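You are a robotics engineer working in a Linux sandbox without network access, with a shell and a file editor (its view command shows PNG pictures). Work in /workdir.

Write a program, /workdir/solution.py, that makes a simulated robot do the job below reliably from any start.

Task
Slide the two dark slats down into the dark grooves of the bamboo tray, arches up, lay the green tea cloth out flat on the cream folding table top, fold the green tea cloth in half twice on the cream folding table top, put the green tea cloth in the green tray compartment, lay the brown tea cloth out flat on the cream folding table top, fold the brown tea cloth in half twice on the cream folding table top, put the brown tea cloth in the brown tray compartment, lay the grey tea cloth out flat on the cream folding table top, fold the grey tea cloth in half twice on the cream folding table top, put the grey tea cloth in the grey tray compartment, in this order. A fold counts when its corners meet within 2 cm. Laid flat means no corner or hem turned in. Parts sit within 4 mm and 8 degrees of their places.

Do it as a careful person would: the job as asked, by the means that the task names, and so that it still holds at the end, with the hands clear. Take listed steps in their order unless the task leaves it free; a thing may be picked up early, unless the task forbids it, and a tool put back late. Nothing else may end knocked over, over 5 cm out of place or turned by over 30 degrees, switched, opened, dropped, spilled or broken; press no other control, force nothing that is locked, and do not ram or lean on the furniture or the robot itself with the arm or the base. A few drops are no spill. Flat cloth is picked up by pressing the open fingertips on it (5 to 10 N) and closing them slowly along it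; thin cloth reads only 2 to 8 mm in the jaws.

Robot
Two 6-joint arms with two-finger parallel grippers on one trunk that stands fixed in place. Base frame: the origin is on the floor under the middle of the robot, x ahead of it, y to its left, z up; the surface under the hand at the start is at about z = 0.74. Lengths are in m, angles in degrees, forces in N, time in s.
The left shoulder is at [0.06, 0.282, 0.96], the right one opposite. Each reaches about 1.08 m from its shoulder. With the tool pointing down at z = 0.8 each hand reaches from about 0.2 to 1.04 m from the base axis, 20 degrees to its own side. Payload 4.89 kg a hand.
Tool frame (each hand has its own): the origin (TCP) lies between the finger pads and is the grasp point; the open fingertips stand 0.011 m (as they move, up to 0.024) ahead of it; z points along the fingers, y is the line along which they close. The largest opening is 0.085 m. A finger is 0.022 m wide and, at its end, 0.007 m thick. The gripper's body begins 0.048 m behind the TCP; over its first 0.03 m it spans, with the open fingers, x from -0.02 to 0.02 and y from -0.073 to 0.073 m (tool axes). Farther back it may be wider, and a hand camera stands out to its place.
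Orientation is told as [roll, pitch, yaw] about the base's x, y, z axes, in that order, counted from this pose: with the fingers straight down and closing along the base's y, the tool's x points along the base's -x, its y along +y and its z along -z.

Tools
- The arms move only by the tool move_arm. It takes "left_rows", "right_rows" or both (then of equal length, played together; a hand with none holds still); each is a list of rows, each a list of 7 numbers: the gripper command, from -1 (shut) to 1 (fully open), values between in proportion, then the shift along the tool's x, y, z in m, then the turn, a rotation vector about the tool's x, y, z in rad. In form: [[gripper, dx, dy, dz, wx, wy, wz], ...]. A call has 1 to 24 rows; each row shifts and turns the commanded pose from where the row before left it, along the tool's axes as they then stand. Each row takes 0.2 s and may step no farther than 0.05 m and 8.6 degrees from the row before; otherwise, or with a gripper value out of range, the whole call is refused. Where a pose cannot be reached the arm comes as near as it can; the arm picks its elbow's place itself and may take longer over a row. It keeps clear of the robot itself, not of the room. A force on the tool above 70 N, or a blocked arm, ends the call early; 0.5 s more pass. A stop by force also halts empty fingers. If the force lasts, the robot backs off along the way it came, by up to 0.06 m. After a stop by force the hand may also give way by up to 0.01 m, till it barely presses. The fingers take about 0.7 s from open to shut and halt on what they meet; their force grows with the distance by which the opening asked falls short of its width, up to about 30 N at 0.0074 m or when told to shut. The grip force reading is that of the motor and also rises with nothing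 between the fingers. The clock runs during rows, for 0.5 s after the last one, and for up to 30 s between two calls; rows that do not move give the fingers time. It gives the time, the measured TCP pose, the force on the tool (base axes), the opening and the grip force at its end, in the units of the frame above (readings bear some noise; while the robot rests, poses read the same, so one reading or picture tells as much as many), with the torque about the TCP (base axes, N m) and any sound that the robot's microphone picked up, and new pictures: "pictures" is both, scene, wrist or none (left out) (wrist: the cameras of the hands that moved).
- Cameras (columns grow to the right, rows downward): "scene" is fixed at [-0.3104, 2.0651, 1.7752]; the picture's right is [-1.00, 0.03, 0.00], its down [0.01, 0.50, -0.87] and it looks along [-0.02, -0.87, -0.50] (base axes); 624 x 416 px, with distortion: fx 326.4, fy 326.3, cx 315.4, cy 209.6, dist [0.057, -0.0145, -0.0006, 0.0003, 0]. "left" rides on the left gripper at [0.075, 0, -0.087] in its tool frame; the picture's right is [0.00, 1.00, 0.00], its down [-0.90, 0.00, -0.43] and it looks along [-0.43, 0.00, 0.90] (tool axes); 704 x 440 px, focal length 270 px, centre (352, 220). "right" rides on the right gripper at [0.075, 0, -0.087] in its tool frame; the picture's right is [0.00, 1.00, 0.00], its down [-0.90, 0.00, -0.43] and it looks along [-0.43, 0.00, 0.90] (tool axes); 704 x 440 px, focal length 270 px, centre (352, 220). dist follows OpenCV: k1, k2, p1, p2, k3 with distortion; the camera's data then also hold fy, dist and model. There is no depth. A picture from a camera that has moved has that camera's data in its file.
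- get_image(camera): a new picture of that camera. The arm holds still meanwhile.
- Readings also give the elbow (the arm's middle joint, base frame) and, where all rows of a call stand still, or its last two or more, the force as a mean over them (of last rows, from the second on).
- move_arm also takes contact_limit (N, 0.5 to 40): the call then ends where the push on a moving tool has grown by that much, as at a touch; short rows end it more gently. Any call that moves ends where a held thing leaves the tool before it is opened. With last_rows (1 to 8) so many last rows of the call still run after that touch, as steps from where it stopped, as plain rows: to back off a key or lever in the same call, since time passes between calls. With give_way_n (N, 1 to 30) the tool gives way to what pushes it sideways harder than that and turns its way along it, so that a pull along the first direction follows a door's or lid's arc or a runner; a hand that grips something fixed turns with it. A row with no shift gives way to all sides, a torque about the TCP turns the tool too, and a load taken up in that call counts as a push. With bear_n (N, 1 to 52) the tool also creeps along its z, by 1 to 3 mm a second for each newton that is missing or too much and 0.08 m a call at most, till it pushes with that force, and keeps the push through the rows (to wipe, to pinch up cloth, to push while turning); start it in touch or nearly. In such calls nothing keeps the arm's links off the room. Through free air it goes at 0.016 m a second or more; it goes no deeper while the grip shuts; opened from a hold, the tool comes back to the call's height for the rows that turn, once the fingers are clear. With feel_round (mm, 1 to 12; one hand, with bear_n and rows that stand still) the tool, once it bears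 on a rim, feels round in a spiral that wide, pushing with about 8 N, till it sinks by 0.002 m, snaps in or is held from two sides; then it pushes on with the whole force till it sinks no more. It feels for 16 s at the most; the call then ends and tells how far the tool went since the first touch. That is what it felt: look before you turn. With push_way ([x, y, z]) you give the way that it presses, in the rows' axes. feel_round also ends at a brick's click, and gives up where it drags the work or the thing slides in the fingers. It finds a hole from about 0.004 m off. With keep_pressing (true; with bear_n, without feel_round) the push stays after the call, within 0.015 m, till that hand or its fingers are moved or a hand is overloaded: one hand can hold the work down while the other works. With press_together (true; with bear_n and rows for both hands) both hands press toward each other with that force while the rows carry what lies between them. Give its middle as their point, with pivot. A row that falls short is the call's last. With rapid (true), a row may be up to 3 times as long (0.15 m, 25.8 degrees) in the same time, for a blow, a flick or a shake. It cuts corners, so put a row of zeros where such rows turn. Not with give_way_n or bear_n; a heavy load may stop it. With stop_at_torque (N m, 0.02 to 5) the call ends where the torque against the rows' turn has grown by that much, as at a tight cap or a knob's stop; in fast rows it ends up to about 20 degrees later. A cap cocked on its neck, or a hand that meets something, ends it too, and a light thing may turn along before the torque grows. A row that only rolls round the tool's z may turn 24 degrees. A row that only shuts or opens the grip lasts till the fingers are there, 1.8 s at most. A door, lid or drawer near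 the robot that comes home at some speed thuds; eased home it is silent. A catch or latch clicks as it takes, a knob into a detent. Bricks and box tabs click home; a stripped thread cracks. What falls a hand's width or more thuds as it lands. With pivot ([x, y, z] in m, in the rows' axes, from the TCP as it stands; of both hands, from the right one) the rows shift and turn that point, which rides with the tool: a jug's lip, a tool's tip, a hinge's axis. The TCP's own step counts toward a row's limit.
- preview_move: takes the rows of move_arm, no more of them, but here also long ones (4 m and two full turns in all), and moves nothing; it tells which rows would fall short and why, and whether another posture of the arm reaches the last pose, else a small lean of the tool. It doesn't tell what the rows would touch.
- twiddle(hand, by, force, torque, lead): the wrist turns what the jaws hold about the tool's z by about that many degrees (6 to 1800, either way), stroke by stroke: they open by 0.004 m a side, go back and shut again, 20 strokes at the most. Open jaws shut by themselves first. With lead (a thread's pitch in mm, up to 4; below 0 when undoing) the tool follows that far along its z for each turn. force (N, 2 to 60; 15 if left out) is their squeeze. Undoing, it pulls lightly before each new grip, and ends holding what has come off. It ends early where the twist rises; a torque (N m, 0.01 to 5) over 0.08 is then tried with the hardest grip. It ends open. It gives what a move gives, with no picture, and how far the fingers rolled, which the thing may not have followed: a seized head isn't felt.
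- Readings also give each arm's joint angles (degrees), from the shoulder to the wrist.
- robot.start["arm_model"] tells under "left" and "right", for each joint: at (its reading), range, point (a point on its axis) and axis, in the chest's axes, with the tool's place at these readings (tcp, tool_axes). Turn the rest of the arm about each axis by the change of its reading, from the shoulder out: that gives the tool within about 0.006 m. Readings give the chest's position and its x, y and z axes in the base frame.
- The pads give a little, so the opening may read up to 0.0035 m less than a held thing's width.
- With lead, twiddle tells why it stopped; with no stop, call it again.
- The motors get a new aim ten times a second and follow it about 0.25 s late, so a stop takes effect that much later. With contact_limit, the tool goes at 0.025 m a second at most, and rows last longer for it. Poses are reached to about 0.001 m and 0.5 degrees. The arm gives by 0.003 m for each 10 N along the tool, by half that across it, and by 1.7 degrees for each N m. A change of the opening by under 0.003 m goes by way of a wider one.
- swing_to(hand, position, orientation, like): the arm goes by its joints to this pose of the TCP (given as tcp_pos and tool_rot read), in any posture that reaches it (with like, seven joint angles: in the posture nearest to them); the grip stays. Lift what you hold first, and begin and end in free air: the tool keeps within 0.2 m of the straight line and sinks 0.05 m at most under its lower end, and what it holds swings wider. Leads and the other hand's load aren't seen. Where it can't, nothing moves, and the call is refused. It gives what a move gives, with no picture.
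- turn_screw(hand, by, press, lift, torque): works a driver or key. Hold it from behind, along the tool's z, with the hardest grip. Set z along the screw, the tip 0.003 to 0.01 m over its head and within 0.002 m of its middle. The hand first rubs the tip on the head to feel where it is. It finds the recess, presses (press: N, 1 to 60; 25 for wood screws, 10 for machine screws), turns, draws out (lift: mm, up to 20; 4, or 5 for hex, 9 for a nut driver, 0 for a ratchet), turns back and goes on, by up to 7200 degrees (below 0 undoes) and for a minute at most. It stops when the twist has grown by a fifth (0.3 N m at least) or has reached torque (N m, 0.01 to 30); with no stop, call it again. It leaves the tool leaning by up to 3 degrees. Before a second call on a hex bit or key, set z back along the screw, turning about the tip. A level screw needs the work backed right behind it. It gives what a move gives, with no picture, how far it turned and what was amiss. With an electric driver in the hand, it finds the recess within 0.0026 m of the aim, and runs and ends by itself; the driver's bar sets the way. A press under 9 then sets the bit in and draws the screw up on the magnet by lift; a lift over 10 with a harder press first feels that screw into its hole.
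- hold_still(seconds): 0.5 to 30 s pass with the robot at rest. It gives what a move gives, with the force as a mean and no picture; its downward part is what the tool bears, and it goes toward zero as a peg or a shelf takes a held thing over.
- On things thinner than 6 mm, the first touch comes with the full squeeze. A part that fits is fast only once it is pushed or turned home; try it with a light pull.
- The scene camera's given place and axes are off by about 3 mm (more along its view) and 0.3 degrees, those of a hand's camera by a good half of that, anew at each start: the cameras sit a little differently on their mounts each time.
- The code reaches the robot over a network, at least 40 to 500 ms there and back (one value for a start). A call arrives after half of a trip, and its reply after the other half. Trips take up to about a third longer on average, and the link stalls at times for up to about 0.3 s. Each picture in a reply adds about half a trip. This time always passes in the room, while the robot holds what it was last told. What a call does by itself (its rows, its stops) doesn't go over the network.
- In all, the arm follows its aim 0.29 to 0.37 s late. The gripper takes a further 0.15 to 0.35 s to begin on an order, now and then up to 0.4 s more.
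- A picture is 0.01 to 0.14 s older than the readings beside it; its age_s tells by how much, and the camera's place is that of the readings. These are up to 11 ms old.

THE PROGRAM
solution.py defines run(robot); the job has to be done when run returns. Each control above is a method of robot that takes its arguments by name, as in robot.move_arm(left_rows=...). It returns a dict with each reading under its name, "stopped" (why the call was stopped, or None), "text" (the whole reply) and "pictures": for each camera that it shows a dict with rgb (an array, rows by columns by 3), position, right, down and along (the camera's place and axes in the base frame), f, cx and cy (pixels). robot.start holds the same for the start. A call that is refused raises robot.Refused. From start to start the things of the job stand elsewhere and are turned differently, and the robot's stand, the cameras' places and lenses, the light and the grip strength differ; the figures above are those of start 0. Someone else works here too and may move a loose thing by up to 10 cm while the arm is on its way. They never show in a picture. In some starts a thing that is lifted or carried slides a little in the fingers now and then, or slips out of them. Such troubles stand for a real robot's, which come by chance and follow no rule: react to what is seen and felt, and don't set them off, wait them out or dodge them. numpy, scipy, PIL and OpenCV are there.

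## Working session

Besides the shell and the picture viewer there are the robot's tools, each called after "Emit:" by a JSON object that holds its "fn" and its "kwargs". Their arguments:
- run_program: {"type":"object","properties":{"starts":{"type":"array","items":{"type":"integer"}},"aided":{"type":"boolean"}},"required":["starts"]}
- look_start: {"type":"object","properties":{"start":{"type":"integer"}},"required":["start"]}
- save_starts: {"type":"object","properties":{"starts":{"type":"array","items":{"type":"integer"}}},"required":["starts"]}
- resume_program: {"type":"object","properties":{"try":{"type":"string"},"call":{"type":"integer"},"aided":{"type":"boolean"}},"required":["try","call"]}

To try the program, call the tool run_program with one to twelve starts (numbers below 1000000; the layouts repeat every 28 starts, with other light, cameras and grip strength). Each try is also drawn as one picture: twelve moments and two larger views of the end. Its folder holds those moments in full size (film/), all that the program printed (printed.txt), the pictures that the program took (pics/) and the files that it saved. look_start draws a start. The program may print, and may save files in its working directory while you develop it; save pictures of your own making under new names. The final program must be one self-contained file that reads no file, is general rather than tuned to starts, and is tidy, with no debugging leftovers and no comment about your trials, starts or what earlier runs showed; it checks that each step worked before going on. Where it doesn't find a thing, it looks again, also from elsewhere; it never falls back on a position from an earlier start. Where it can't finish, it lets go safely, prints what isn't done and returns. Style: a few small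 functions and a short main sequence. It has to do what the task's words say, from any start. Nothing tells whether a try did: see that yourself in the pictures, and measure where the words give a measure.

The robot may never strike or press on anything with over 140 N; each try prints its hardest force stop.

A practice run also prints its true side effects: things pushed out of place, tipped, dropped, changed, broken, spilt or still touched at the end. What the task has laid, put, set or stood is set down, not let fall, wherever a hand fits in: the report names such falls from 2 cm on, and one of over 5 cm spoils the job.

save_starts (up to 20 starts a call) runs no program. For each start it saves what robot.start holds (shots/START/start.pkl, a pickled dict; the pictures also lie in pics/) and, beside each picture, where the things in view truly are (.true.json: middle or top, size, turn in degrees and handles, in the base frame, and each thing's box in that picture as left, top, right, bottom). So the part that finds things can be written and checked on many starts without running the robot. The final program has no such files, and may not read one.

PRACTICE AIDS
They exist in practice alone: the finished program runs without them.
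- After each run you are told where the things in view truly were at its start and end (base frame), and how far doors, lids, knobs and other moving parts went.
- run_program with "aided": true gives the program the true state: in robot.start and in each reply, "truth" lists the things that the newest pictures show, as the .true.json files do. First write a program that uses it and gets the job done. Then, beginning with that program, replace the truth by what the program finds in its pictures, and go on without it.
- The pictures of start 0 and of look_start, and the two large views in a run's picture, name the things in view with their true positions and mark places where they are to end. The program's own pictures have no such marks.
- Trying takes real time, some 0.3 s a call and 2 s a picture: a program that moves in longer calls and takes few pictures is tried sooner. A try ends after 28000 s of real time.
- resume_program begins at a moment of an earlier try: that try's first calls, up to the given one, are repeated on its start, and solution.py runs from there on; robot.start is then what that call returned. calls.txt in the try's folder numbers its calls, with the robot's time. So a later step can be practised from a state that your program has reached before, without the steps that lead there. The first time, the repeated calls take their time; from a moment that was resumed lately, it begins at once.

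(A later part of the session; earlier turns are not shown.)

```bash
cd /workdir; cat dev/p0_motion.py dev/p6_main.py dev/dbg.py dev/e22.py
```

```text
from contextlib import suppress
from functools import partial
from itertools import combinations, product, takewhile

import cv2
import numpy as np
from scipy import ndimage, optimize
from scipy.spatial.transform import Rotation

TABLE_Z = 0.74
UP = np.array([0., 0., 1.])
SHOULDER = {'left': np.array([0.06, 0.42, 0.96]), 'right': np.array([0.06, -0.42, 0.96])}
HAND_DOWN = np.diag([-1., 1., -1.])
TIP = 0.024                         # shut fingertips ahead of the TCP
OPEN = 0.085
ARM_SPAN = 0.805                    # shoulder to wrist, short of a straight elbow


class Trouble(Exception):
    """A step cannot be finished."""


# ---------------------------------------------------------------- geometry
# A pose is [x, y, z, yaw, lean x, lean y]: the place of the shut fingertips, the turn
# of the hand about the vertical and the lean of the fingers from it, in degrees.

def heading(degrees):
    return np.array([np.cos(np.radians(degrees)), np.sin(np.radians(degrees))])


def bearing(v):
    return np.degrees(np.arctan2(v[1], v[0]))


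def wrap(degrees, period=360):
    return (degrees + period / 2) % period - period / 2


def unit(v):
    return v / max(np.linalg.norm(v), 1e-9)


def dist(a, b):
    return np.linalg.norm(np.asarray(a)[:2] - np.asarray(b)[:2])


def pose(xy, height, yaw, lean=(0, 0)):
    return np.array([xy[0], xy[1], TABLE_Z + height, yaw, lean[0], lean[1]], float)


def raised(p, by):
    return p + [0, 0, by, 0, 0, 0]


def shifted(p, by, height=0.):
    return p + np.r_[by, height, 0, 0, 0]


def axes(p):
    lean, turn = (cv2.Rodrigues(np.radians(v))[0] for v in ([p[5], -p[4], 0.], [0., 0., p[3]]))
    return lean @ turn @ HAND_DOWN


def as_pose(place, turn, yaw):
    """The pose for a rotation of the hand from pointing straight down, with its yaw counted nearest to the given one."""
    z = -turn.apply(UP)
    lean = unit(z[:2]) * np.degrees(np.arccos(np.clip(-z[2], -1, 1)))
    about_z = (Rotation.from_rotvec([-lean[1], lean[0], 0], degrees=True) * turn).as_rotvec(degrees=True)[2]
    return np.r_[place, yaw + wrap(about_z - yaw), lean]


def leaning(p, by):
    """The pose swung about its fingertips, so that the fingers lean by that much more."""
    turn = Rotation.from_rotvec([by[1], -by[0], 0], degrees=True) * Rotation.from_matrix(axes(p) @ HAND_DOWN)
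    return as_pose(p[:3], turn, p[3])


def tcp(p):
    return p[:3] - TIP * axes(p)[:, 2]


def wrist(hand, p):
    """The direction of the arm's plane, and the place of the wrist's first joint."""
    z = axes(p)[:, 2]
    middle = p[:3] - (0.242 + TIP) * z
    way = middle - SHOULDER[hand]
    offset = np.degrees(np.arcsin(min(1, 0.134 / np.hypot(*way[:2]))))
    azimuth = bearing(way) + (offset if hand == 'left' else -offset)
    out = np.append(heading(azimuth), 0)
    return azimuth, middle - 0.1 * unit(out * -z[2] + UP * (z @ out))


def arm_plane(hand, p):
    """The direction of the arm's plane, and the wrist's distance from the shoulder in it."""
    azimuth, joint = wrist(hand, p)
    joint = joint - SHOULDER[hand]
    return azimuth, np.hypot(joint[:2] @ heading(azimuth), joint[2])


def balls(hand, p, gap):
    """Middles and radii of balls that cover the hand, its camera and its wrist."""
    finger = [(gap / 2 + 0.003, -0.012, 0.012), (gap / 2 + 0.005, -0.032, 0.014), (gap / 2 + 0.012, -0.055, 0.02),
              (0.04, -0.09, 0.03)]
    local = np.array([(0, side * y, z, radius) for side in (1, -1) for y, z, radius in finger]
                     + [(0.075, 0, -0.115, 0.038), (0, 0, -0.13, 0.05), (0, 0, -0.19, 0.05), (0, 0, -0.26, 0.055)])
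    return np.vstack([p[:3] + local[:, :3] @ axes(p).T, wrist(hand, p)[1]]), np.append(local[:, 3], 0.055)


def room_between(poses, gap):
    (a, ra), (b, rb) = (balls(hand, poses[hand], gap) for hand in SHOULDER)
    return (np.linalg.norm(a[:, None] - b, axis=2) - ra[:, None] - rb).min()


def reaches(hand, p):
    azimuth, span = arm_plane(hand, p)
    return span <= ARM_SPAN + 1e-3 and abs(p[3] - azimuth) < 172


def in_reach(hand, p):
    """The pose with the fingers leaning outward as far as the arm needs to get there."""
    p = np.array(p, float)
    out = unit(p[:2] - SHOULDER[hand][:2])
    while arm_plane(hand, p)[1] > ARM_SPAN:
        if p[4:] @ out < (45 if p[2] < TABLE_Z + 0.05 else 55):
            p[4:] += out
        else:
            p[:2] -= 0.002 * out
    azimuth = arm_plane(hand, p)[0]
    p[3] = np.clip(p[3], azimuth - 171, azimuth + 171)
    return p


# ---------------------------------------------------------------- arms

class Arms:
    """Turns poses into rows of move_arm and keeps the newest readings."""

    def __init__(self, robot):
        self.robot, self.reply = robot, robot.start
        self.aim = {hand: np.zeros(6) for hand in SHOULDER}
        self.aim = {hand: self.where(hand) for hand in SHOULDER}
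        self.gap = {hand: self.width(hand) if self.width(hand) > 0.012 else 0. for hand in SHOULDER}
        self.calls = 0  #dbg

    def where(self, hand):
        turn = Rotation.from_euler('xyz', self.reply[hand + '_tool_rot'], degrees=True)
        return as_pose(self.reply[hand + '_tcp_pos'] - TIP * turn.apply(UP), turn, self.aim[hand][3])

    def force(self, hand):
        return np.array(self.reply[hand + '_ft_force'])

    def width(self, hand):
        return self.reply[hand + '_width']

    def picture(self, hand):
        self.calls += 1  #dbg
        reply = self.robot.get_image(camera=hand); self.truth = reply.get('truth'); return reply['pictures'][hand]  #dbg
        return self.robot.get_image(camera=hand)['pictures'][hand]

    def play(self, paths, gaps=None, rest=0, **options):
        """Runs one pose a row for each hand; gaps are the openings, one or one a row. False if stopped."""
        paths = {hand: list(path) + [path[-1]] * rest for hand, path in paths.items()}
        count = len(next(iter(paths.values())))
        gaps = {hand: np.broadcast_to((gaps or {}).get(hand, self.gap[hand]), count) for hand in paths}
        for first in range(0, count, 24):
            rows = {}
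            for hand, path in paths.items():
                rows[hand + '_rows'] = []
                for p, gap in zip(path[first:first + 24], gaps[hand][first:]):
                    was = axes(self.aim[hand]).T
                    row = np.r_[np.clip(2 * gap / OPEN - 1, -1, 1), was @ (tcp(p) - tcp(self.aim[hand])),
                                Rotation.from_matrix(was @ axes(p)).as_rotvec()]
                    rows[hand + '_rows'].append(row.tolist())
                    self.aim[hand], self.gap[hand] = np.array(p), gap
            t0, s0 = time.time(), self.reply['time_s']  #dbg
            self.reply = self.robot.move_arm(**rows, **options)
            log_call(self, paths, rows, t0, s0)  #dbg
            off = {hand: np.linalg.norm(self.where(hand)[:3] - self.aim[hand][:3]) for hand in paths}
            failed = self.reply['stopped'] or (max(off.values()) > 0.02 and 'bear_n' not in options)
            for hand in paths:
                settled = rest and first + 24 >= count and np.linalg.norm(self.force(hand)) < 2.5
                if failed or 'bear_n' in options or (settled and off[hand] > 0.002):
                    self.aim[hand] = self.where(hand)
            if failed:
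                return False
        return True

    def move(self, ways, gaps=None, step=0.045, turn=8., **options):
        """Takes each hand through its list of poses, both in step."""
        paths = {hand: [self.aim[hand]] for hand in ways}
        for goals in zip(*ways.values()):
            ends = {hand: (paths[hand][-1], in_reach(hand, goal)) for hand, goal in zip(ways, goals)}
            count = max(int(max(np.linalg.norm(tcp(b) - tcp(a)) / step, np.linalg.norm(b[3:] - a[3:]) / turn)) + 1
                        for a, b in ends.values())
            for hand, (a, b) in ends.items():
                paths[hand] += [in_reach(hand, a + (b - a) * k / count) for k in range(1, count + 1)]
        limit = (0.14, 24) if options.get('rapid') else (0.048, 8.3)
        rows = {hand: [] for hand in ways}
        for k in range(1, len(next(iter(paths.values())))):
            parts = max(int(max(np.linalg.norm(tcp(p[k]) - tcp(p[k - 1])) / limit[0],
                                np.linalg.norm(p[k][3:] - p[k - 1][3:]) / limit[1])) + 1 for p in paths.values())
            for hand, p in paths.items():
                rows[hand] += list(np.linspace(p[k - 1], p[k], parts + 1)[1:])
        return self.play(rows, gaps, **options)

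    def travel(self, goals, gaps=None, clear=0.11):
        """Brings empty hands to their poses, over everything that stands on the table."""
        ways = {}
        for hand, goal in goals.items():
            here = self.aim[hand]
            ways[hand] = [raised(p, max(0, TABLE_Z + clear - p[2])) for p in (here, goal)]
        for _ in range(2):
            if any(self.aim[hand][2] < TABLE_Z + clear - 0.005 for hand in goals):
                self.move({hand: way[:1] for hand, way in ways.items()})
            if self.move({hand: way[1:] for hand, way in ways.items()}, gaps, step=0.07, turn=17, rapid=True, rest=2):
                return True
        return False

    def settle(self, hand, goal):
        """Goes to the pose and trims away the error that long moves gather."""
        for _ in range(4):
            if not self.move({hand: [goal]}, step=0.03, rest=1):
                return False
            self.aim[hand] = self.where(hand)
            if dist(self.aim[hand], goal) < 0.0005:
                break
        return True

    def grip(self, hands, gap):
        self.play({hand: [self.aim[hand]] for hand in hands}, {hand: gap for hand in hands})


# ---------------------------------------------------------------- the job

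class Scene:
    """What has been found so far."""

    def __init__(self):
        self.basket = self.home = None


def put_away(arms, scene, colour):
    """Lays that cloth out, folds it twice and puts it in its compartment; what comes out untidy is done again."""
    scene.colour, scene.is_new = colour, True
    laid = None
    for _ in range(12):
        laid = fetch(arms, scene) if laid is None else []
        cloth = flatten(arms, scene, laid)
        if cloth is None:
            laid = None
            continue
        log('FLAT', arms.reply['time_s'])  #dbg
        strip = fold_first(arms, scene, cloth)
        square = strip and fold_second(arms, scene, strip)
        log('FOLDED', bool(strip), bool(square), arms.reply['time_s'])  #dbg
        if square and take_folded(arms, scene, square):
            put_in_tray(arms, scene)
            if is_in_tray(arms, scene):
                log('PLACED', arms.reply['time_s'])  #dbg
                return
            laid = None
    raise Trouble(f'the {colour} cloth does not come out neatly folded')


def survey_table(arms, scene):
    """Finds the table and the basket, and draws the basket up beside the tray."""
    find_table(arms, scene)
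    plan_work(scene)
    find_basket(arms, scene, scene.tray.place(0.25, 0.04))
    scene.home = scene.basket
    slide_basket(arms, scene, scene.near, 1, 0.1)


def put_basket_back(arms, scene):
    if dist(scene.basket.centre, scene.aside.centre) < 0.15:
        slide_basket(arms, scene, scene.near, -1, 0.13)
    slide_basket(arms, scene, scene.home, 1, 0.1)


def clear_hands(arms, scene):
    """Sets down what is still held and takes the open hands up, clear of everything."""
    if scene.home:
        put_down(arms, scene)
    for hand in holding(arms, SHOULDER):
        if not arms.gap[hand]:
            arms.move({hand: [pose(arms.aim[hand], 0, arms.aim[hand][3])]}, step=0.005, contact_limit=3)
            let_go(arms, [hand], SLAT_GAP)
    arms.travel({hand: raised(p, 0.02) for hand, p in arms.aim.items()}, clear=0.2)
    arms.grip(SHOULDER, OPEN)


def run(robot):
    arms, scene = Arms(robot), Scene()
    steps = [('finding the tray', find_tray), ('seating the slats', seat_slats), ('clearing the table', survey_table),
             *((f'putting the {colour} cloth away', partial(put_away, colour=colour)) for colour in COLOURS),
             ('putting the basket back', put_basket_back)]
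    try:
        while steps:
            steps[0][1](arms, scene)
            steps.pop(0)
    except (Trouble, robot.Refused) as trouble:
        print(f'Stopped: {trouble}. Not done:', ', '.join(name for name, _ in steps))
    else:
        print('The slats are seated and the three cloths lie folded in the tray.')
    with suppress(Trouble, robot.Refused):
        clear_hands(arms, scene)
import os, re, sys, time, pickle
np.set_printoptions(precision=3, suppress=True, linewidth=200)
_LOG = [None, 0]
def START(): return int(re.search(r'start(\d+)', os.getcwd()).group(1))
def log(*a):
    if _LOG[0] is None: _LOG[0] = open('log.txt', 'w', buffering=1)
    print(*[round(float(x), 3) if isinstance(x, (float, np.floating)) else x for x in a], file=_LOG[0])
def log_call(s, paths, rows, t0, s0):
    s.calls += 1
    m = f"  #{s.calls} t{s.reply['time_s']:.0f} n{len(list(rows.values())[0])} {s.reply['time_s']-s0:.1f}/{time.time()-t0:.0f}s"
    for h in paths:
        w = s.where(h); e = np.round((w[:3] - s.aim[h][:3]) * 1000).astype(int)
        m += f" {h[0].upper()} {w[0]:.3f} {w[1]:.3f} h{w[2]-TABLE_Z:.3f} y{w[3]:.0f} l{np.hypot(*w[4:]):.0f}" + (f" e{e}" if abs(e).max() > 2 else '') + f" w{s.width(h)*1000:.1f}"
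        if np.linalg.norm(s.force(h)) > 2: m += f" F{s.force(h)}"
    n = len(next(iter(paths.values())))
    room = min(room_between({h: paths[h][k] if h in paths else s.aim[h] for h in SHOULDER}, 0.04) for k in range(n))
    if room < 0.0: m += f' ROOM {room:.3f}'
    if s.reply['stopped']: m += ' STOP ' + s.reply['stopped'][11:100]
    log(m)
def keep(tag, **data):
    _LOG[1] += 1
    for v in data.values():
        if isinstance(v, dict) and 'rgb' in v: pass
    pickle.dump(data, open(f'k{_LOG[1]:03d}_{tag}.pkl', 'wb'))
    return f'k{_LOG[1]:03d}_{tag}'
def draw(name, cloth, marks=(), corners=()):
    pl = cloth.plan; im = pl.rgb * (205 / np.percentile(pl.rgb[pl.seen], 88)); im[~pl.seen] *= 0.6
    im = np.ascontiguousarray(np.clip(im, 0, 255).astype(np.uint8)[..., ::-1])
    P = lambda xy: tuple(int(v) for v in np.round((np.array(xy)[:2] - pl.origin) / pl.cell))
    if cloth.outline is not None:
        for p in cloth.outline[::4]: im[P(p)[1], P(p)[0]] = (0, 255, 255)
    for c in corners:
        col = (0, 0, 255) if c.score > 0.45 else (255, 0, 0)
        cv2.putText(im, f'{min(c.score,.99):.2f}'[1:], P(c.xy + 0.022 * unit(c.xy - cloth.outline.mean(0)) + [-0.014, 0.005]), 0, 0.55, col, 2)
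    for m in marks:
        if len(m) == 6:
            c = m[:2] - 0.011 * unit(m[4:]) * min(1, np.hypot(*m[4:]) / 10)
            for sg in (1, -1): q = c + sg * (PINCH / 2 + 0.0035) * heading(m[3] + 90); cv2.line(im, P(q - 0.011 * heading(m[3])), P(q + 0.011 * heading(m[3])), (255, 0, 255), 2)
        else: cv2.circle(im, P(m), 4, (255, 0, 255), 2)
    cv2.imwrite(name + '.jpg', im)
def truth(reply, name): return [x for x in reply['truth'] if x['name'] == name]
TAUT, FORCE = True, 10
def side_photo(arms, scene, sq):
    if sq.outline is None: return
    box = box_round(sq.outline, 45)
    if box.size.max() > 0.18: return
    p = pose(box.place(box.size[0] / 2 - 0.03, -0.025), 0.05, box.angle - 180, -45 * box.axes[0])
    arms.travel({'left': p}, {'left': OPEN}, clear=0.09); arms.move({'left': [p]}, rest=1); log(keep('end', pic=arms.picture('left'), box=vars(box)))
    arms.travel({'left': scene.park['left']})
    p = pose(box.place(0.02, -box.size[1] / 2 + 0.03), 0.05, box.angle + 90, 45 * box.axes[1])
    arms.travel({'right': p}, {'right': OPEN}, clear=0.09); arms.move({'right': [p]}, rest=1); log(keep('side', pic=arms.picture('right'), box=vars(box)))
CAP = 1e9
class Cap(Exception): pass
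def check_time(arms):
    if arms.reply['time_s'] > CAP: raise Cap()

ORDER = list(range(287, 299))
_run = run
def run(robot):
    global is_flat, check_time, is_in_tray, put_away, look_at_square
    n = ORDER.index(START()) if START() in ORDER else 1
    log(time.ctime()); t0 = time.time(); late = lambda m: time.time() - t0 > m * 60
    def check_time(arms):
        if late(47): raise Trouble('cap')
    flat, tray, away = is_flat, is_in_tray, put_away
    is_flat = lambda cloth, angle, slack: flat(cloth, angle, min(1, 0.3 + 2 * slack))
    is_in_tray = lambda *a: tray(*a) or True
    def put_away(arms, scene, colour):
        global FORCE, TAUT
        k = COLOURS.index(colour)
        FORCE, TAUT = (10, 14)[(n + k) % 2], (n // 2 + k) % 3 > 0
        log('VARIANT', f'{FORCE}{"T" if TAUT else "-"}')
        if not late(41): away(arms, scene, colour)
    _run(robot)
    log(time.ctime())
```

```bash
cd /workdir; cat dev/p4_cloth.py
```

```text
# ---------------------------------------------------------------- handling cloth

PINCH = 0.035                       # the opening with which cloth is pinched up
INSET = 0.007                       # of the fingertips from its edge
HOLDING = 0.0012                    # the least opening with cloth in the jaws
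HANG = 0.36                         # the height at which a cloth held by a corner is off the table
RANDOM = np.random.default_rng(0)


def clear_of(box, height, hand, p, gap):
    middles, radii = balls(hand, p, gap)
    aside = np.linalg.norm(np.maximum(0, np.abs(box.local(middles[:, :2])) - box.size / 2), axis=1)
    above = middles[:, 2] - TABLE_Z
    return np.all((np.hypot(aside, np.maximum(0, above - height)) > radii + 0.002) & (above > radii - 0.004))


def tilted(xy, yaw, tilt):
    """The pose in which both fingertips touch the table at xy, leaning that far along their width."""
    edge = 0.011 * np.sign(tilt) * min(1, abs(tilt) / 10)
    return pose(xy + edge * np.cos(np.radians(tilt)) * heading(yaw), edge * np.sin(np.radians(tilt)), yaw,
                tilt * heading(yaw))


def table_pose(scene, hand, xy, yaw):
    """The most upright pose with that yaw whose two fingertips touch the table at xy, or None."""
    outward = np.sign(heading(yaw) @ (xy - SHOULDER[hand][:2]))
    for tilt in outward * np.arange(0, 40, 3):
        p = tilted(xy, yaw, tilt)
        if reaches(hand, raised(p, 0.01)):
            return p if all(clear_of(box, 0.04, hand, p, PINCH + 0.006) for box in (scene.basket, scene.shelf)) else None


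def table_poses(scene, hand, place, ridge):
    """(cost, pose) for each way round in which the hand can pinch up a ridge of nearly that bearing."""
    found = []
    for yaw in wrap(ridge, 180) + np.array([-180, 0, 180]):
        options = [(np.inf, None)]
        for turn in sorted(range(-60, 61, 10), key=abs):
            p = table_pose(scene, hand, place(yaw + turn), yaw + turn) if abs(turn) / 2 < options[-1][0] else None
            if p is not None and abs(turn) / 2 + np.hypot(*p[4:]) < options[-1][0]:
                options.append((abs(turn) / 2 + np.hypot(*p[4:]), p))
        found += options[1:][-1:]
    return found


def tip_poses(scene, hand, cloth, tip, ridge):
    return table_poses(scene, hand, lambda yaw: cloth.pinch_place(tip.xy, yaw + 90, PINCH, INSET), ridge)


def holding(arms, hands):
    return [hand for hand in hands if arms.width(hand) > HOLDING]


def press(arms, gaps, slides, force):
    """Keeps the fingertips pressed on the table while they open or shut and slide by these steps."""
    paths = {hand: [arms.aim[hand] + np.r_[step, 0, 0.1 * (k % 2), 0, 0] for k, step in enumerate(steps)]
             for hand, steps in slides.items()}
    arms.play(paths, dict.fromkeys(paths, gaps), bear_n=force)


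def approach(arms, goals, gap):
    arms.travel(goals, dict.fromkeys(goals, gap), clear=0.07)
    arms.move({hand: [raised(p, 0.025), raised(p, 0.004)] for hand, p in goals.items()}, step=0.03)


def give(goals, hand):
    """The way in which a closing hand yields towards the other one, so that the cloth between them isn't stretched."""
    line = unit(np.mean([p[:2] for p in goals.values()], 0) - goals[hand][:2])
    return line * abs(line @ heading(goals[hand][3] + 90))


def nip(arms, yields, gap, force):
    """Presses the open fingertips down, closes them slowly and lifts a little; each hand yields by a share of its stroke."""
    gaps = np.r_[[gap] * 4, np.linspace(gap, 0, int(gap / 0.004)), 0, 0]
    press(arms, gaps, {hand: np.outer(gap - np.r_[gap, gap, gaps[:-2]], way) for hand, way in yields.items()}, force)
    arms.move({hand: [raised(arms.aim[hand], 0.025)] for hand in yields}, rest=1)
    log('pinch', {h: round(arms.width(h) * 1000, 1) for h in yields})  #dbg


def pinch(arms, goals, inward=None, gap=PINCH, force=7):
    """Pinches the cloth up at these poses, if need be again and farther inward; gives the hands that then hold it."""
    approach(arms, goals, gap)
    empty = list(goals)
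    for retry in range(3):
        if retry:
            arms.play({hand: [arms.aim[hand]] * 3 for hand in empty}, dict.fromkeys(empty, gap))
            deeper = {hand: 0.004 * retry * heading(inward[hand]) if inward else (0, 0) for hand in empty}
            arms.move({hand: [shifted(goals[hand], deeper[hand], height) for height in (0.02, 0.004)] for hand in empty})
        nip(arms, {hand: 0.3 * give(goals, hand) for hand in empty}, gap, force + 1.5 * retry)
        empty = [hand for hand in goals if arms.width(hand) <= HOLDING]
        if not empty:
            break
    return holding(arms, goals)


def lay_path(end, way, length, run=0.):
    """The slope along which hanging cloth is lowered, so that it trails behind the hand and is dragged by run."""
    slope = [(length + 0.025 + run, length + 0.02), (length - 0.01 + 0.3 * run, length - 0.02),
             (0.48 * length, 0.52 * length), (0.025, 0.04), (-0.004, 0.018), (0, 0.004)]
    return [shifted(end, -back * way, height) for back, height in slope]


def lay(arms, paths):
    if any(np.linalg.norm(in_reach(hand, path[0])[:3] - arms.aim[hand][:3]) > 0.03 for hand, path in paths.items()):
        if not arms.move({hand: path[:1] for hand, path in paths.items()}):
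            return False
    return arms.move(paths, step=0.03)


def let_go(arms, hands, gap=0.035):
    arms.play({hand: [raised(arms.aim[hand], 0.002)] * 4 for hand in hands}, dict.fromkeys(hands, gap))


def smooth_out(arms, hands, gap=PINCH + 0.008):
    """Opens the fingers along the cloth, which spreads what they had pinched up."""
    gaps = np.r_[0, 0, 0, np.linspace(0, gap, 7)[1:], gap, gap]
    held = {hand: arms.aim[hand] for hand in hands}
    press(arms, gaps, {hand: np.outer(np.r_[0, 0, gaps[:-2]] / -2, give(held, hand)) for hand in hands}, 2.5)


def hang(arms, scene, hand, inward=None):
    """Lifts the cloth till it hangs free from that hand; gives the path for laying it out towards the front."""
    here, way = arms.aim[hand], scene.spot.angle + 75
    end = pose(scene.spot.place(0.04, 0.1), 0.002, here[3] if inward is None else here[3] + way + 180 - inward)
    azimuth = arm_plane(hand, end)[0]
    end[3] = azimuth + wrap(end[3] - azimuth)
    path = lay_path(end, heading(way), HANG - 0.04)
    path[0] = raised(path[0], 0.04)
    arms.move({hand: [pose(here, HANG, here[3], here[4:]), path[0]]})
    return path


def drag(arms, hand, path):
    """Lays the hanging cloth out along the path; gives a list with the held corner's place and score."""
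    laid = lay(arms, {hand: path})
    let_go(arms, [hand])
    return [(path[-1], 1.)] if laid else []


def put_down(arms, scene):
    """Lowers whatever the hands still hold on to the free part of the table."""
    hands = [hand for hand in holding(arms, SHOULDER) if arms.gap[hand] == 0]
    if len(hands) == 1:
        arms.travel({hand: scene.park[hand] for hand in SHOULDER if hand not in hands})
        return drag(arms, hands[0], hang(arms, scene, hands[0]))
    if hands:
        ends = laid_poses(scene, arms.aim, 0)
        swing(arms, {hand: raised(p, 0.15) for hand, p in ends.items()}, 0.02)
        arms.move({hand: [raised(p, 0.012)] for hand, p in ends.items()})
        let_go(arms, hands)
    return []


def laid_poses(scene, held, sense):
    """Where the two hands end if they lay the cloth down towards the table's front (1) or its back (-1)."""
    span, turn = dist(*held.values()), scene.spot.angle - wrap(bearing(held['left'] - held['right']) - 90) - 90
    return {hand: pose(scene.spot.place(along - 0.085, sense * (SIDE / 2 - 0.02)), 0.001, held[hand][3] + turn)
            for hand, along in (('right', 0), ('left', span))}


def swing(arms, ends, height):
    """Takes the two hands up and over to their poses, keeping the distance between them."""
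    held = dict(arms.aim)
    span, angle = dist(*held.values()), bearing(held['left'] - held['right'])
    turn = wrap(bearing(ends['left'] - ends['right']) - angle)
    ways = {hand: [raised(p, height)] for hand, p in held.items()}
    for share in np.linspace(0.25, 1, 4):
        right, left = (ways[hand][0] + share * (ends[hand] - ways[hand][0]) for hand in ('right', 'left'))
        left[:2] = right[:2] + span * heading(angle + share * turn)
        ways['right'].append(right)
        ways['left'].append(left)
    return arms.move(ways)


def over_edge(scene, path):
    """The path with a start from which the cloth's lower hem is drawn over the table's front edge."""
    out = scene.table.size[1] / 2 + 0.035 - scene.table.local(path[-1][:2])[1]
    way = scene.table.axes[1]
    return [shifted(path[-1], back * way, height) for back, height in
            ((out, SIDE), (out, SIDE - 0.11), (0.13, 0.11))] + path[-3:]


def spread(arms, scene, sense):
    """With the cloth in both hands: lifts it, pulls its upper edge taut and lays it down."""
    way, along = sense * scene.spot.axes[1], scene.spot.axes[0]
    ends = laid_poses(scene, arms.aim, sense)
    log('sense', sense, [round(wrap(p[3] - scene.spot.angle, 180)) for p in ends.values()])  #dbg
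    if not swing(arms, {hand: shifted(end, -0.24 * way, SIDE + 0.01) for hand, end in ends.items()}, 0.16):
        return None
    span = dist(*arms.aim.values())
    if (arms.force('right') - arms.force('left'))[:2] @ along < 4:
        arms.move({'left': [shifted(arms.aim['left'], (0.33 - span) * along)], 'right': [arms.aim['right']]},
                  step=0.005, contact_limit=2.5)
    if len(holding(arms, SHOULDER)) < 2:
        return None
    span = dist(arms.where('left'), arms.where('right')) - 0.008
    log('span', span)  #dbg
    ends['left'][:2] = ends['right'][:2] + span * along
    paths = {hand: lay_path(end, way, SIDE - 0.02, 0.06) for hand, end in ends.items()}
    if sense < 0 and span < SIDE - 0.01:
        paths = {hand: over_edge(scene, path) for hand, path in paths.items()}
    if not lay(arms, paths):
        return None
    smooth_out(arms, ends)
    return ends


def look_at_cloth(arms, scene, xy=None, height=0.46):
    xy = scene.spot.place(0.025, -0.03) if xy is None else xy
    for _ in range(2):
        plan = look(arms, 'left', xy, height, scene.spot.angle - 180, 0.3, others={'right': scene.park['right']})
        free = (scene.table.holds(plan.xy, -0.004) & (scene.basket.local(plan.xy)[..., 0] < -BASKET[0] / 2 - 0.004)
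                & (scene.shelf.local(plan.xy)[..., 0] > scene.shelf.size[0] / 2 + 0.004))
        cloth = Cloth(plan, plan.dyed(scene.colour) & free & ~plan.tint('blue'))
        pickle.dump({k: vars(getattr(scene, k)) for k in ('table', 'basket', 'spot', 'shelf')} | {'colour': scene.colour}, open(plan.name + '.scene', 'wb'))  #dbg
        draw(plan.name, cloth); log(plan.name, 'area', cloth.area / SIDE ** 2)  #dbg
        if cloth.outline is None or plan.seen[grown(cloth.mask, 4)].all():
            break
        xy, height = box_round(cloth.outline, 0).centre + 0.02 * scene.spot.axes[0], 0.52
    return cloth


def is_caught(arms, scene, hand):
    """Whether the cloth shows at the same open fingertip from two different places."""
    other, share = 'left' if hand == 'right' else 'right', 1.
    for aside in (0.15, -0.15):
        goal = pose(scene.spot.place(0.18 if hand == 'left' else -0.17, aside - 0.05), HANG, scene.park[hand][3])
        arms.travel({hand: goal, other: scene.park[other]}, {hand: OPEN})
        here, pic = arms.where(hand), arms.picture(hand)
        plan = Plan(pic, hidden(pic, arms, hand), here, 0.08, here[2] - TABLE_Z + 0.005)
        keep('caught', pic=pic)  #dbg
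        cells = plan.dyed(scene.colour) & plan.tint(scene.colour)
        tips = [here[:2] + side * 0.046 * heading(here[3] + 90) for side in (1, -1)]
        share = np.minimum(share, [cells[np.linalg.norm(plan.xy - tip, axis=2) < 0.02].mean() for tip in tips])
    log('caught?', hand, share)  #dbg
    return share.max() > 0.12


def free_fingers(arms, scene):
    """Where the cloth has caught on a finger: lays it down, holds it with the other hand and draws that finger up."""
    goals = {'right': tilted(scene.spot.place(-0.02, -0.06), scene.spot.angle + 90, 0),
             'left': tilted(scene.spot.place(-0.02, 0.06), scene.spot.angle - 90, 9)}
    for hand, other, side in (('left', 'right', 1), ('right', 'left', -1)):
        if is_caught(arms, scene, hand):
            log('CAUGHT', hand)  #dbg
            arms.grip([hand], 0.01)
            lay(arms, {hand: lay_path(raised(goals[hand], 0.01), side * scene.spot.axes[1], 0.25)})
            pinch(arms, {other: goals[other]}, gap=0.045, force=10)
            arms.move({hand: [raised(goals[hand], HANG)]}, step=0.025)
            put_down(arms, scene)


def pair_worth(cloth, a, b):
    """How sure it is that these two points are neighbouring corners of the cloth."""
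    span, (low, high) = dist(a.xy, b.xy), sorted((a.score, b.score))
    hem = np.clip(2 - cloth.bow(a, b) / 0.012, 0, 1) * np.clip((span - 0.7 * SIDE) / (0.2 * SIDE), 0, 1)
    return (low + (0.5 + hem) * high) * (0.15 < span < SIDE + 0.02)


def hem_points(cloth, corner):
    """Points on the two hems that meet in the tip farthest from that corner, a hand's width from the tip if possible."""
    far = cloth.point(np.argmax(np.linalg.norm(cloth.outline - corner.xy, axis=1)))
    found = [far]
    for way in (1, -1):
        points = [cloth.point((far.index + way * k) % len(cloth.outline)) for k in range(5, 200, 5)]
        straight = list(takewhile(lambda point: cloth.bow(far, point) < 0.008 and dist(point.xy, far.xy) < 0.14, points))
        found += straight[-5:-4]
    return sorted(found, key=lambda point: -dist(point.xy, far.xy))


def pair_poses(scene, cloth, a, b):
    """The two tips by hand, the poses for pinching them up and the sense in which the cloth is then laid; or None."""
    tips = dict(zip(('right', 'left'), (a, b) if (b.xy - a.xy) @ heading(scene.spot.angle + 45) > 0 else (b, a)))
    across = heading(bearing(tips['left'].xy - tips['right'].xy) - 90)
    sense = np.sign((cloth.plan.xy[cloth.mask].mean(0) - tips['right'].xy) @ across)
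    options = []
    for (cost, right), (more, left) in product(*(tip_poses(scene, hand, cloth, tip, bearing(across)) for hand, tip in tips.items())):
        goals = {'right': right, 'left': left}
        ends = laid_poses(scene, goals, sense)
        room = min(room_between(goals, PINCH), room_between(ends, 0.) + 0.01)
        if room > 0.005 and all(abs(p[3] - arm_plane(hand, p)[0]) < 165 for hand, p in ends.items()):
            options.append((cost + more - 200 * min(room, 0.04) + 0.03 * (abs(right[3] - 45) + abs(left[3] + 135)), goals))
    return (tips, min(options, key=lambda option: option[0])[1], sense) if options else None


def choose_pair(scene, cloth, tips, is_cone):
    """pair_poses of the two tips most like neighbouring corners, else of a corner just laid and a hem point."""
    is_open = cloth.area > 0.75 * SIDE ** 2
    options = []
    for a, b in combinations(tips, 2):
        worth = pair_worth(cloth, a, b)
        found = worth > 1 and (is_open or not (a.held and b.held)) and pair_poses(scene, cloth, a, b)
        if found:
            forward, again = found[2] > 0, a.held and b.held
            options.append((worth - 0.4 * forward - (0.5 + forward) * again + 0.1 * RANDOM.normal(), found))
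    best = max(options, key=lambda option: option[0], default=(0, None))
    log('worth', best[0])  #dbg
    held = [tip for tip in tips if tip.held]
    if is_cone and held and not is_open and not (best[1] and min(tip.score for tip in best[1][0].values()) > 0.5):
        log('CONE')  #dbg
        return next(filter(None, (pair_poses(scene, cloth, held[0], point) for point in hem_points(cloth, held[0]))), best[1])
    return best[1]


def lift_by_one(arms, scene, cloth, tips):
    """Hangs the cloth up by its plainest corner and lays it out; gives what drag gives, or None if none is in reach."""
    for tip in sorted(tips, key=lambda tip: 0.1 * RANDOM.normal() - tip.score + 0.5 * tip.held + tip.angle / 500):
        for hand in ('right', 'left'):
            options = [option for turn in ((90,) if tip.angle < 68 else (45, -45))
                       for option in tip_poses(scene, hand, cloth, tip, tip.inward + turn)]
            if options:
                goal = min(options, key=lambda option: option[0] + 0.03 * abs(option[1][3] - arms.aim[hand][3]))[1]
                draw(cloth.plan.name, cloth, [goal], tips); log('single', hand, tip.score)  #dbg
                if hand == 'right':
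                    arms.travel({'left': scene.park['left']})
                if not pinch(arms, {hand: goal}, {hand: tip.inward}):
                    return []
                return [(place, tip.score) for place, _ in drag(arms, hand, hang(arms, scene, hand, tip.inward))]
    return None


def lift_by_two(arms, scene, tips, goals, sense):
    """Lifts the cloth by two tips and lays it down again; gives where they then lie, each with its score."""
    log('pair', [(round(float(t.score), 2), round(t.angle)) for t in tips.values()], sense)  #dbg
    ends = len(pinch(arms, goals, {hand: tip.inward for hand, tip in tips.items()})) == 2 and spread(arms, scene, sense)
    return [(ends[hand], tips[hand].score) for hand in ends] if ends else put_down(arms, scene)


def edge_poses(scene, places):
    """Poses at these two places, with the fingers closing across the line between them and the cameras outward."""
    angle = bearing(places['left'] - places['right'])
    goals = {hand: table_pose(scene, hand, xy, angle - 180 * (hand == 'left')) for hand, xy in places.items()}
    return None if any(p is None for p in goals.values()) else goals


def rub(arms, goals, ways):
    """Presses the shut fingertips lightly on the cloth at these poses and draws it along by these ways."""
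    approach(arms, goals, 0.)
    press(arms, 0., {hand: np.outer(np.r_[0, 0, 0, np.linspace(0, 1, 7)], way) for hand, way in ways.items()}, 3)


def pull_straight(arms, scene, cloth, sense):
    """Draws the cloth along by the corners that lie opposite its laid edge, which unrolls what is turned under."""
    box, corners = cloth.corners(scene.spot.angle)
    pair = (corners[3], corners[2]) if sense > 0 else (corners[0], corners[1])
    goals = edge_poses(scene, {hand: tip.xy + 0.022 * heading(tip.inward) for hand, tip in zip(('right', 'left'), pair)})
    if goals:
        draw(cloth.plan.name, cloth, list(goals.values())); log('pull')  #dbg
        rub(arms, goals, {'right': [-0.003, -sense * 0.04] @ box.axes, 'left': [0.003, -sense * 0.04] @ box.axes})


def bad_corners(cloth, angle, slack=0.):
    """The numbers of the corners that are turned in or crumpled, the worst first."""
    box, corners = cloth.corners(angle)
    middle = cloth.plan.xy[cloth.mask].mean(0)
    bad = [k for k, tip in enumerate(corners) if dist(tip.xy, middle) < (0.625 if tip.angle < 106 + 6 * slack else 0.665) * SIDE
           or cloth.corner_fit(tip.xy, tip.inward)[0] < 0.85 - 0.2 * slack]
    return sorted(bad, key=lambda k: dist(corners[k].xy, middle))


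def is_flat(cloth, angle, slack):
    box, corners = cloth.corners(angle)
    sides = [dist(corners[k].xy, corners[k - 1].xy) for k in range(4)]
    log('flat?', np.array(sides), np.array([c.angle for c in corners]).round(), box.size, box.angle)  #dbg
    return (cloth.area > (0.945 - 0.015 * slack) * SIDE ** 2 and min(sides) > SIDE - 0.018 - 0.002 * slack
            and not bad_corners(cloth, angle, slack))


def rate_tips(scene, cloth, laid, is_stuck):
    """The tips to choose from, with those just laid marked; where a corner stays bad, the four corners favour it."""
    tips = cloth.corners(scene.spot.angle)[1] if is_stuck else cloth.sharp_points()
    if is_stuck:
        log('STUCK')  #dbg
        bad = bad_corners(cloth, scene.spot.angle, 1)
        for k, tip in enumerate(tips):
            tip.score, tip.inward = RANDOM.uniform(0.6, 1) + (k in bad), bearing(cloth.outline.mean(0) - tip.xy)
    for place, score in laid:
        tip = min(tips, key=lambda tip: dist(tip.xy, place))
        if dist(tip.xy, place) < 0.06:
            tip.held, tip.score = True, max(tip.score, 0.6 * score)
    return tips


def flatten(arms, scene, laid):
    """Lifts and lays the cloth by ever better points till it lies flat; gives what is then seen of it, or None if it is lost."""
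    tries, close_calls, sense = 0, 0, 0
    for _ in range(50):
        cloth = look_at_cloth(arms, scene)
        if cloth.outline is None or laid is None:
            return None
        share = cloth.area / SIDE ** 2
        if is_flat(cloth, scene.spot.angle, min(1, close_calls / 6)):
            return cloth
        check_time(arms)  #dbg
        close_calls += share > 0.9
        if sense and share > 0.82:
            pull_straight(arms, scene, cloth, sense)
            laid, sense = [(shifted(place, -sense * 0.03 * scene.spot.axes[1]), score) for place, score in laid], 0
            continue
        tips = rate_tips(scene, cloth, laid, share > 0.85 and close_calls > 5 and RANDOM.random() < 0.6)
        tries = 0 if share > 0.75 else tries + 1
        choice = tries <= 3 and choose_pair(scene, cloth, tips, len(laid) == 1)
        if choice:
            draw(cloth.plan.name, cloth, list(choice[1].values()), tips)  #dbg
            laid = lift_by_two(arms, scene, *choice)
            sense = choice[2] if len(laid) == 2 else 0
        else:
            laid, tries, sense = lift_by_one(arms, scene, cloth, tips), 0, 0
        if not laid:
            free_fingers(arms, scene)
    raise Trouble(f'the {scene.colour} cloth does not come to lie flat')
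```

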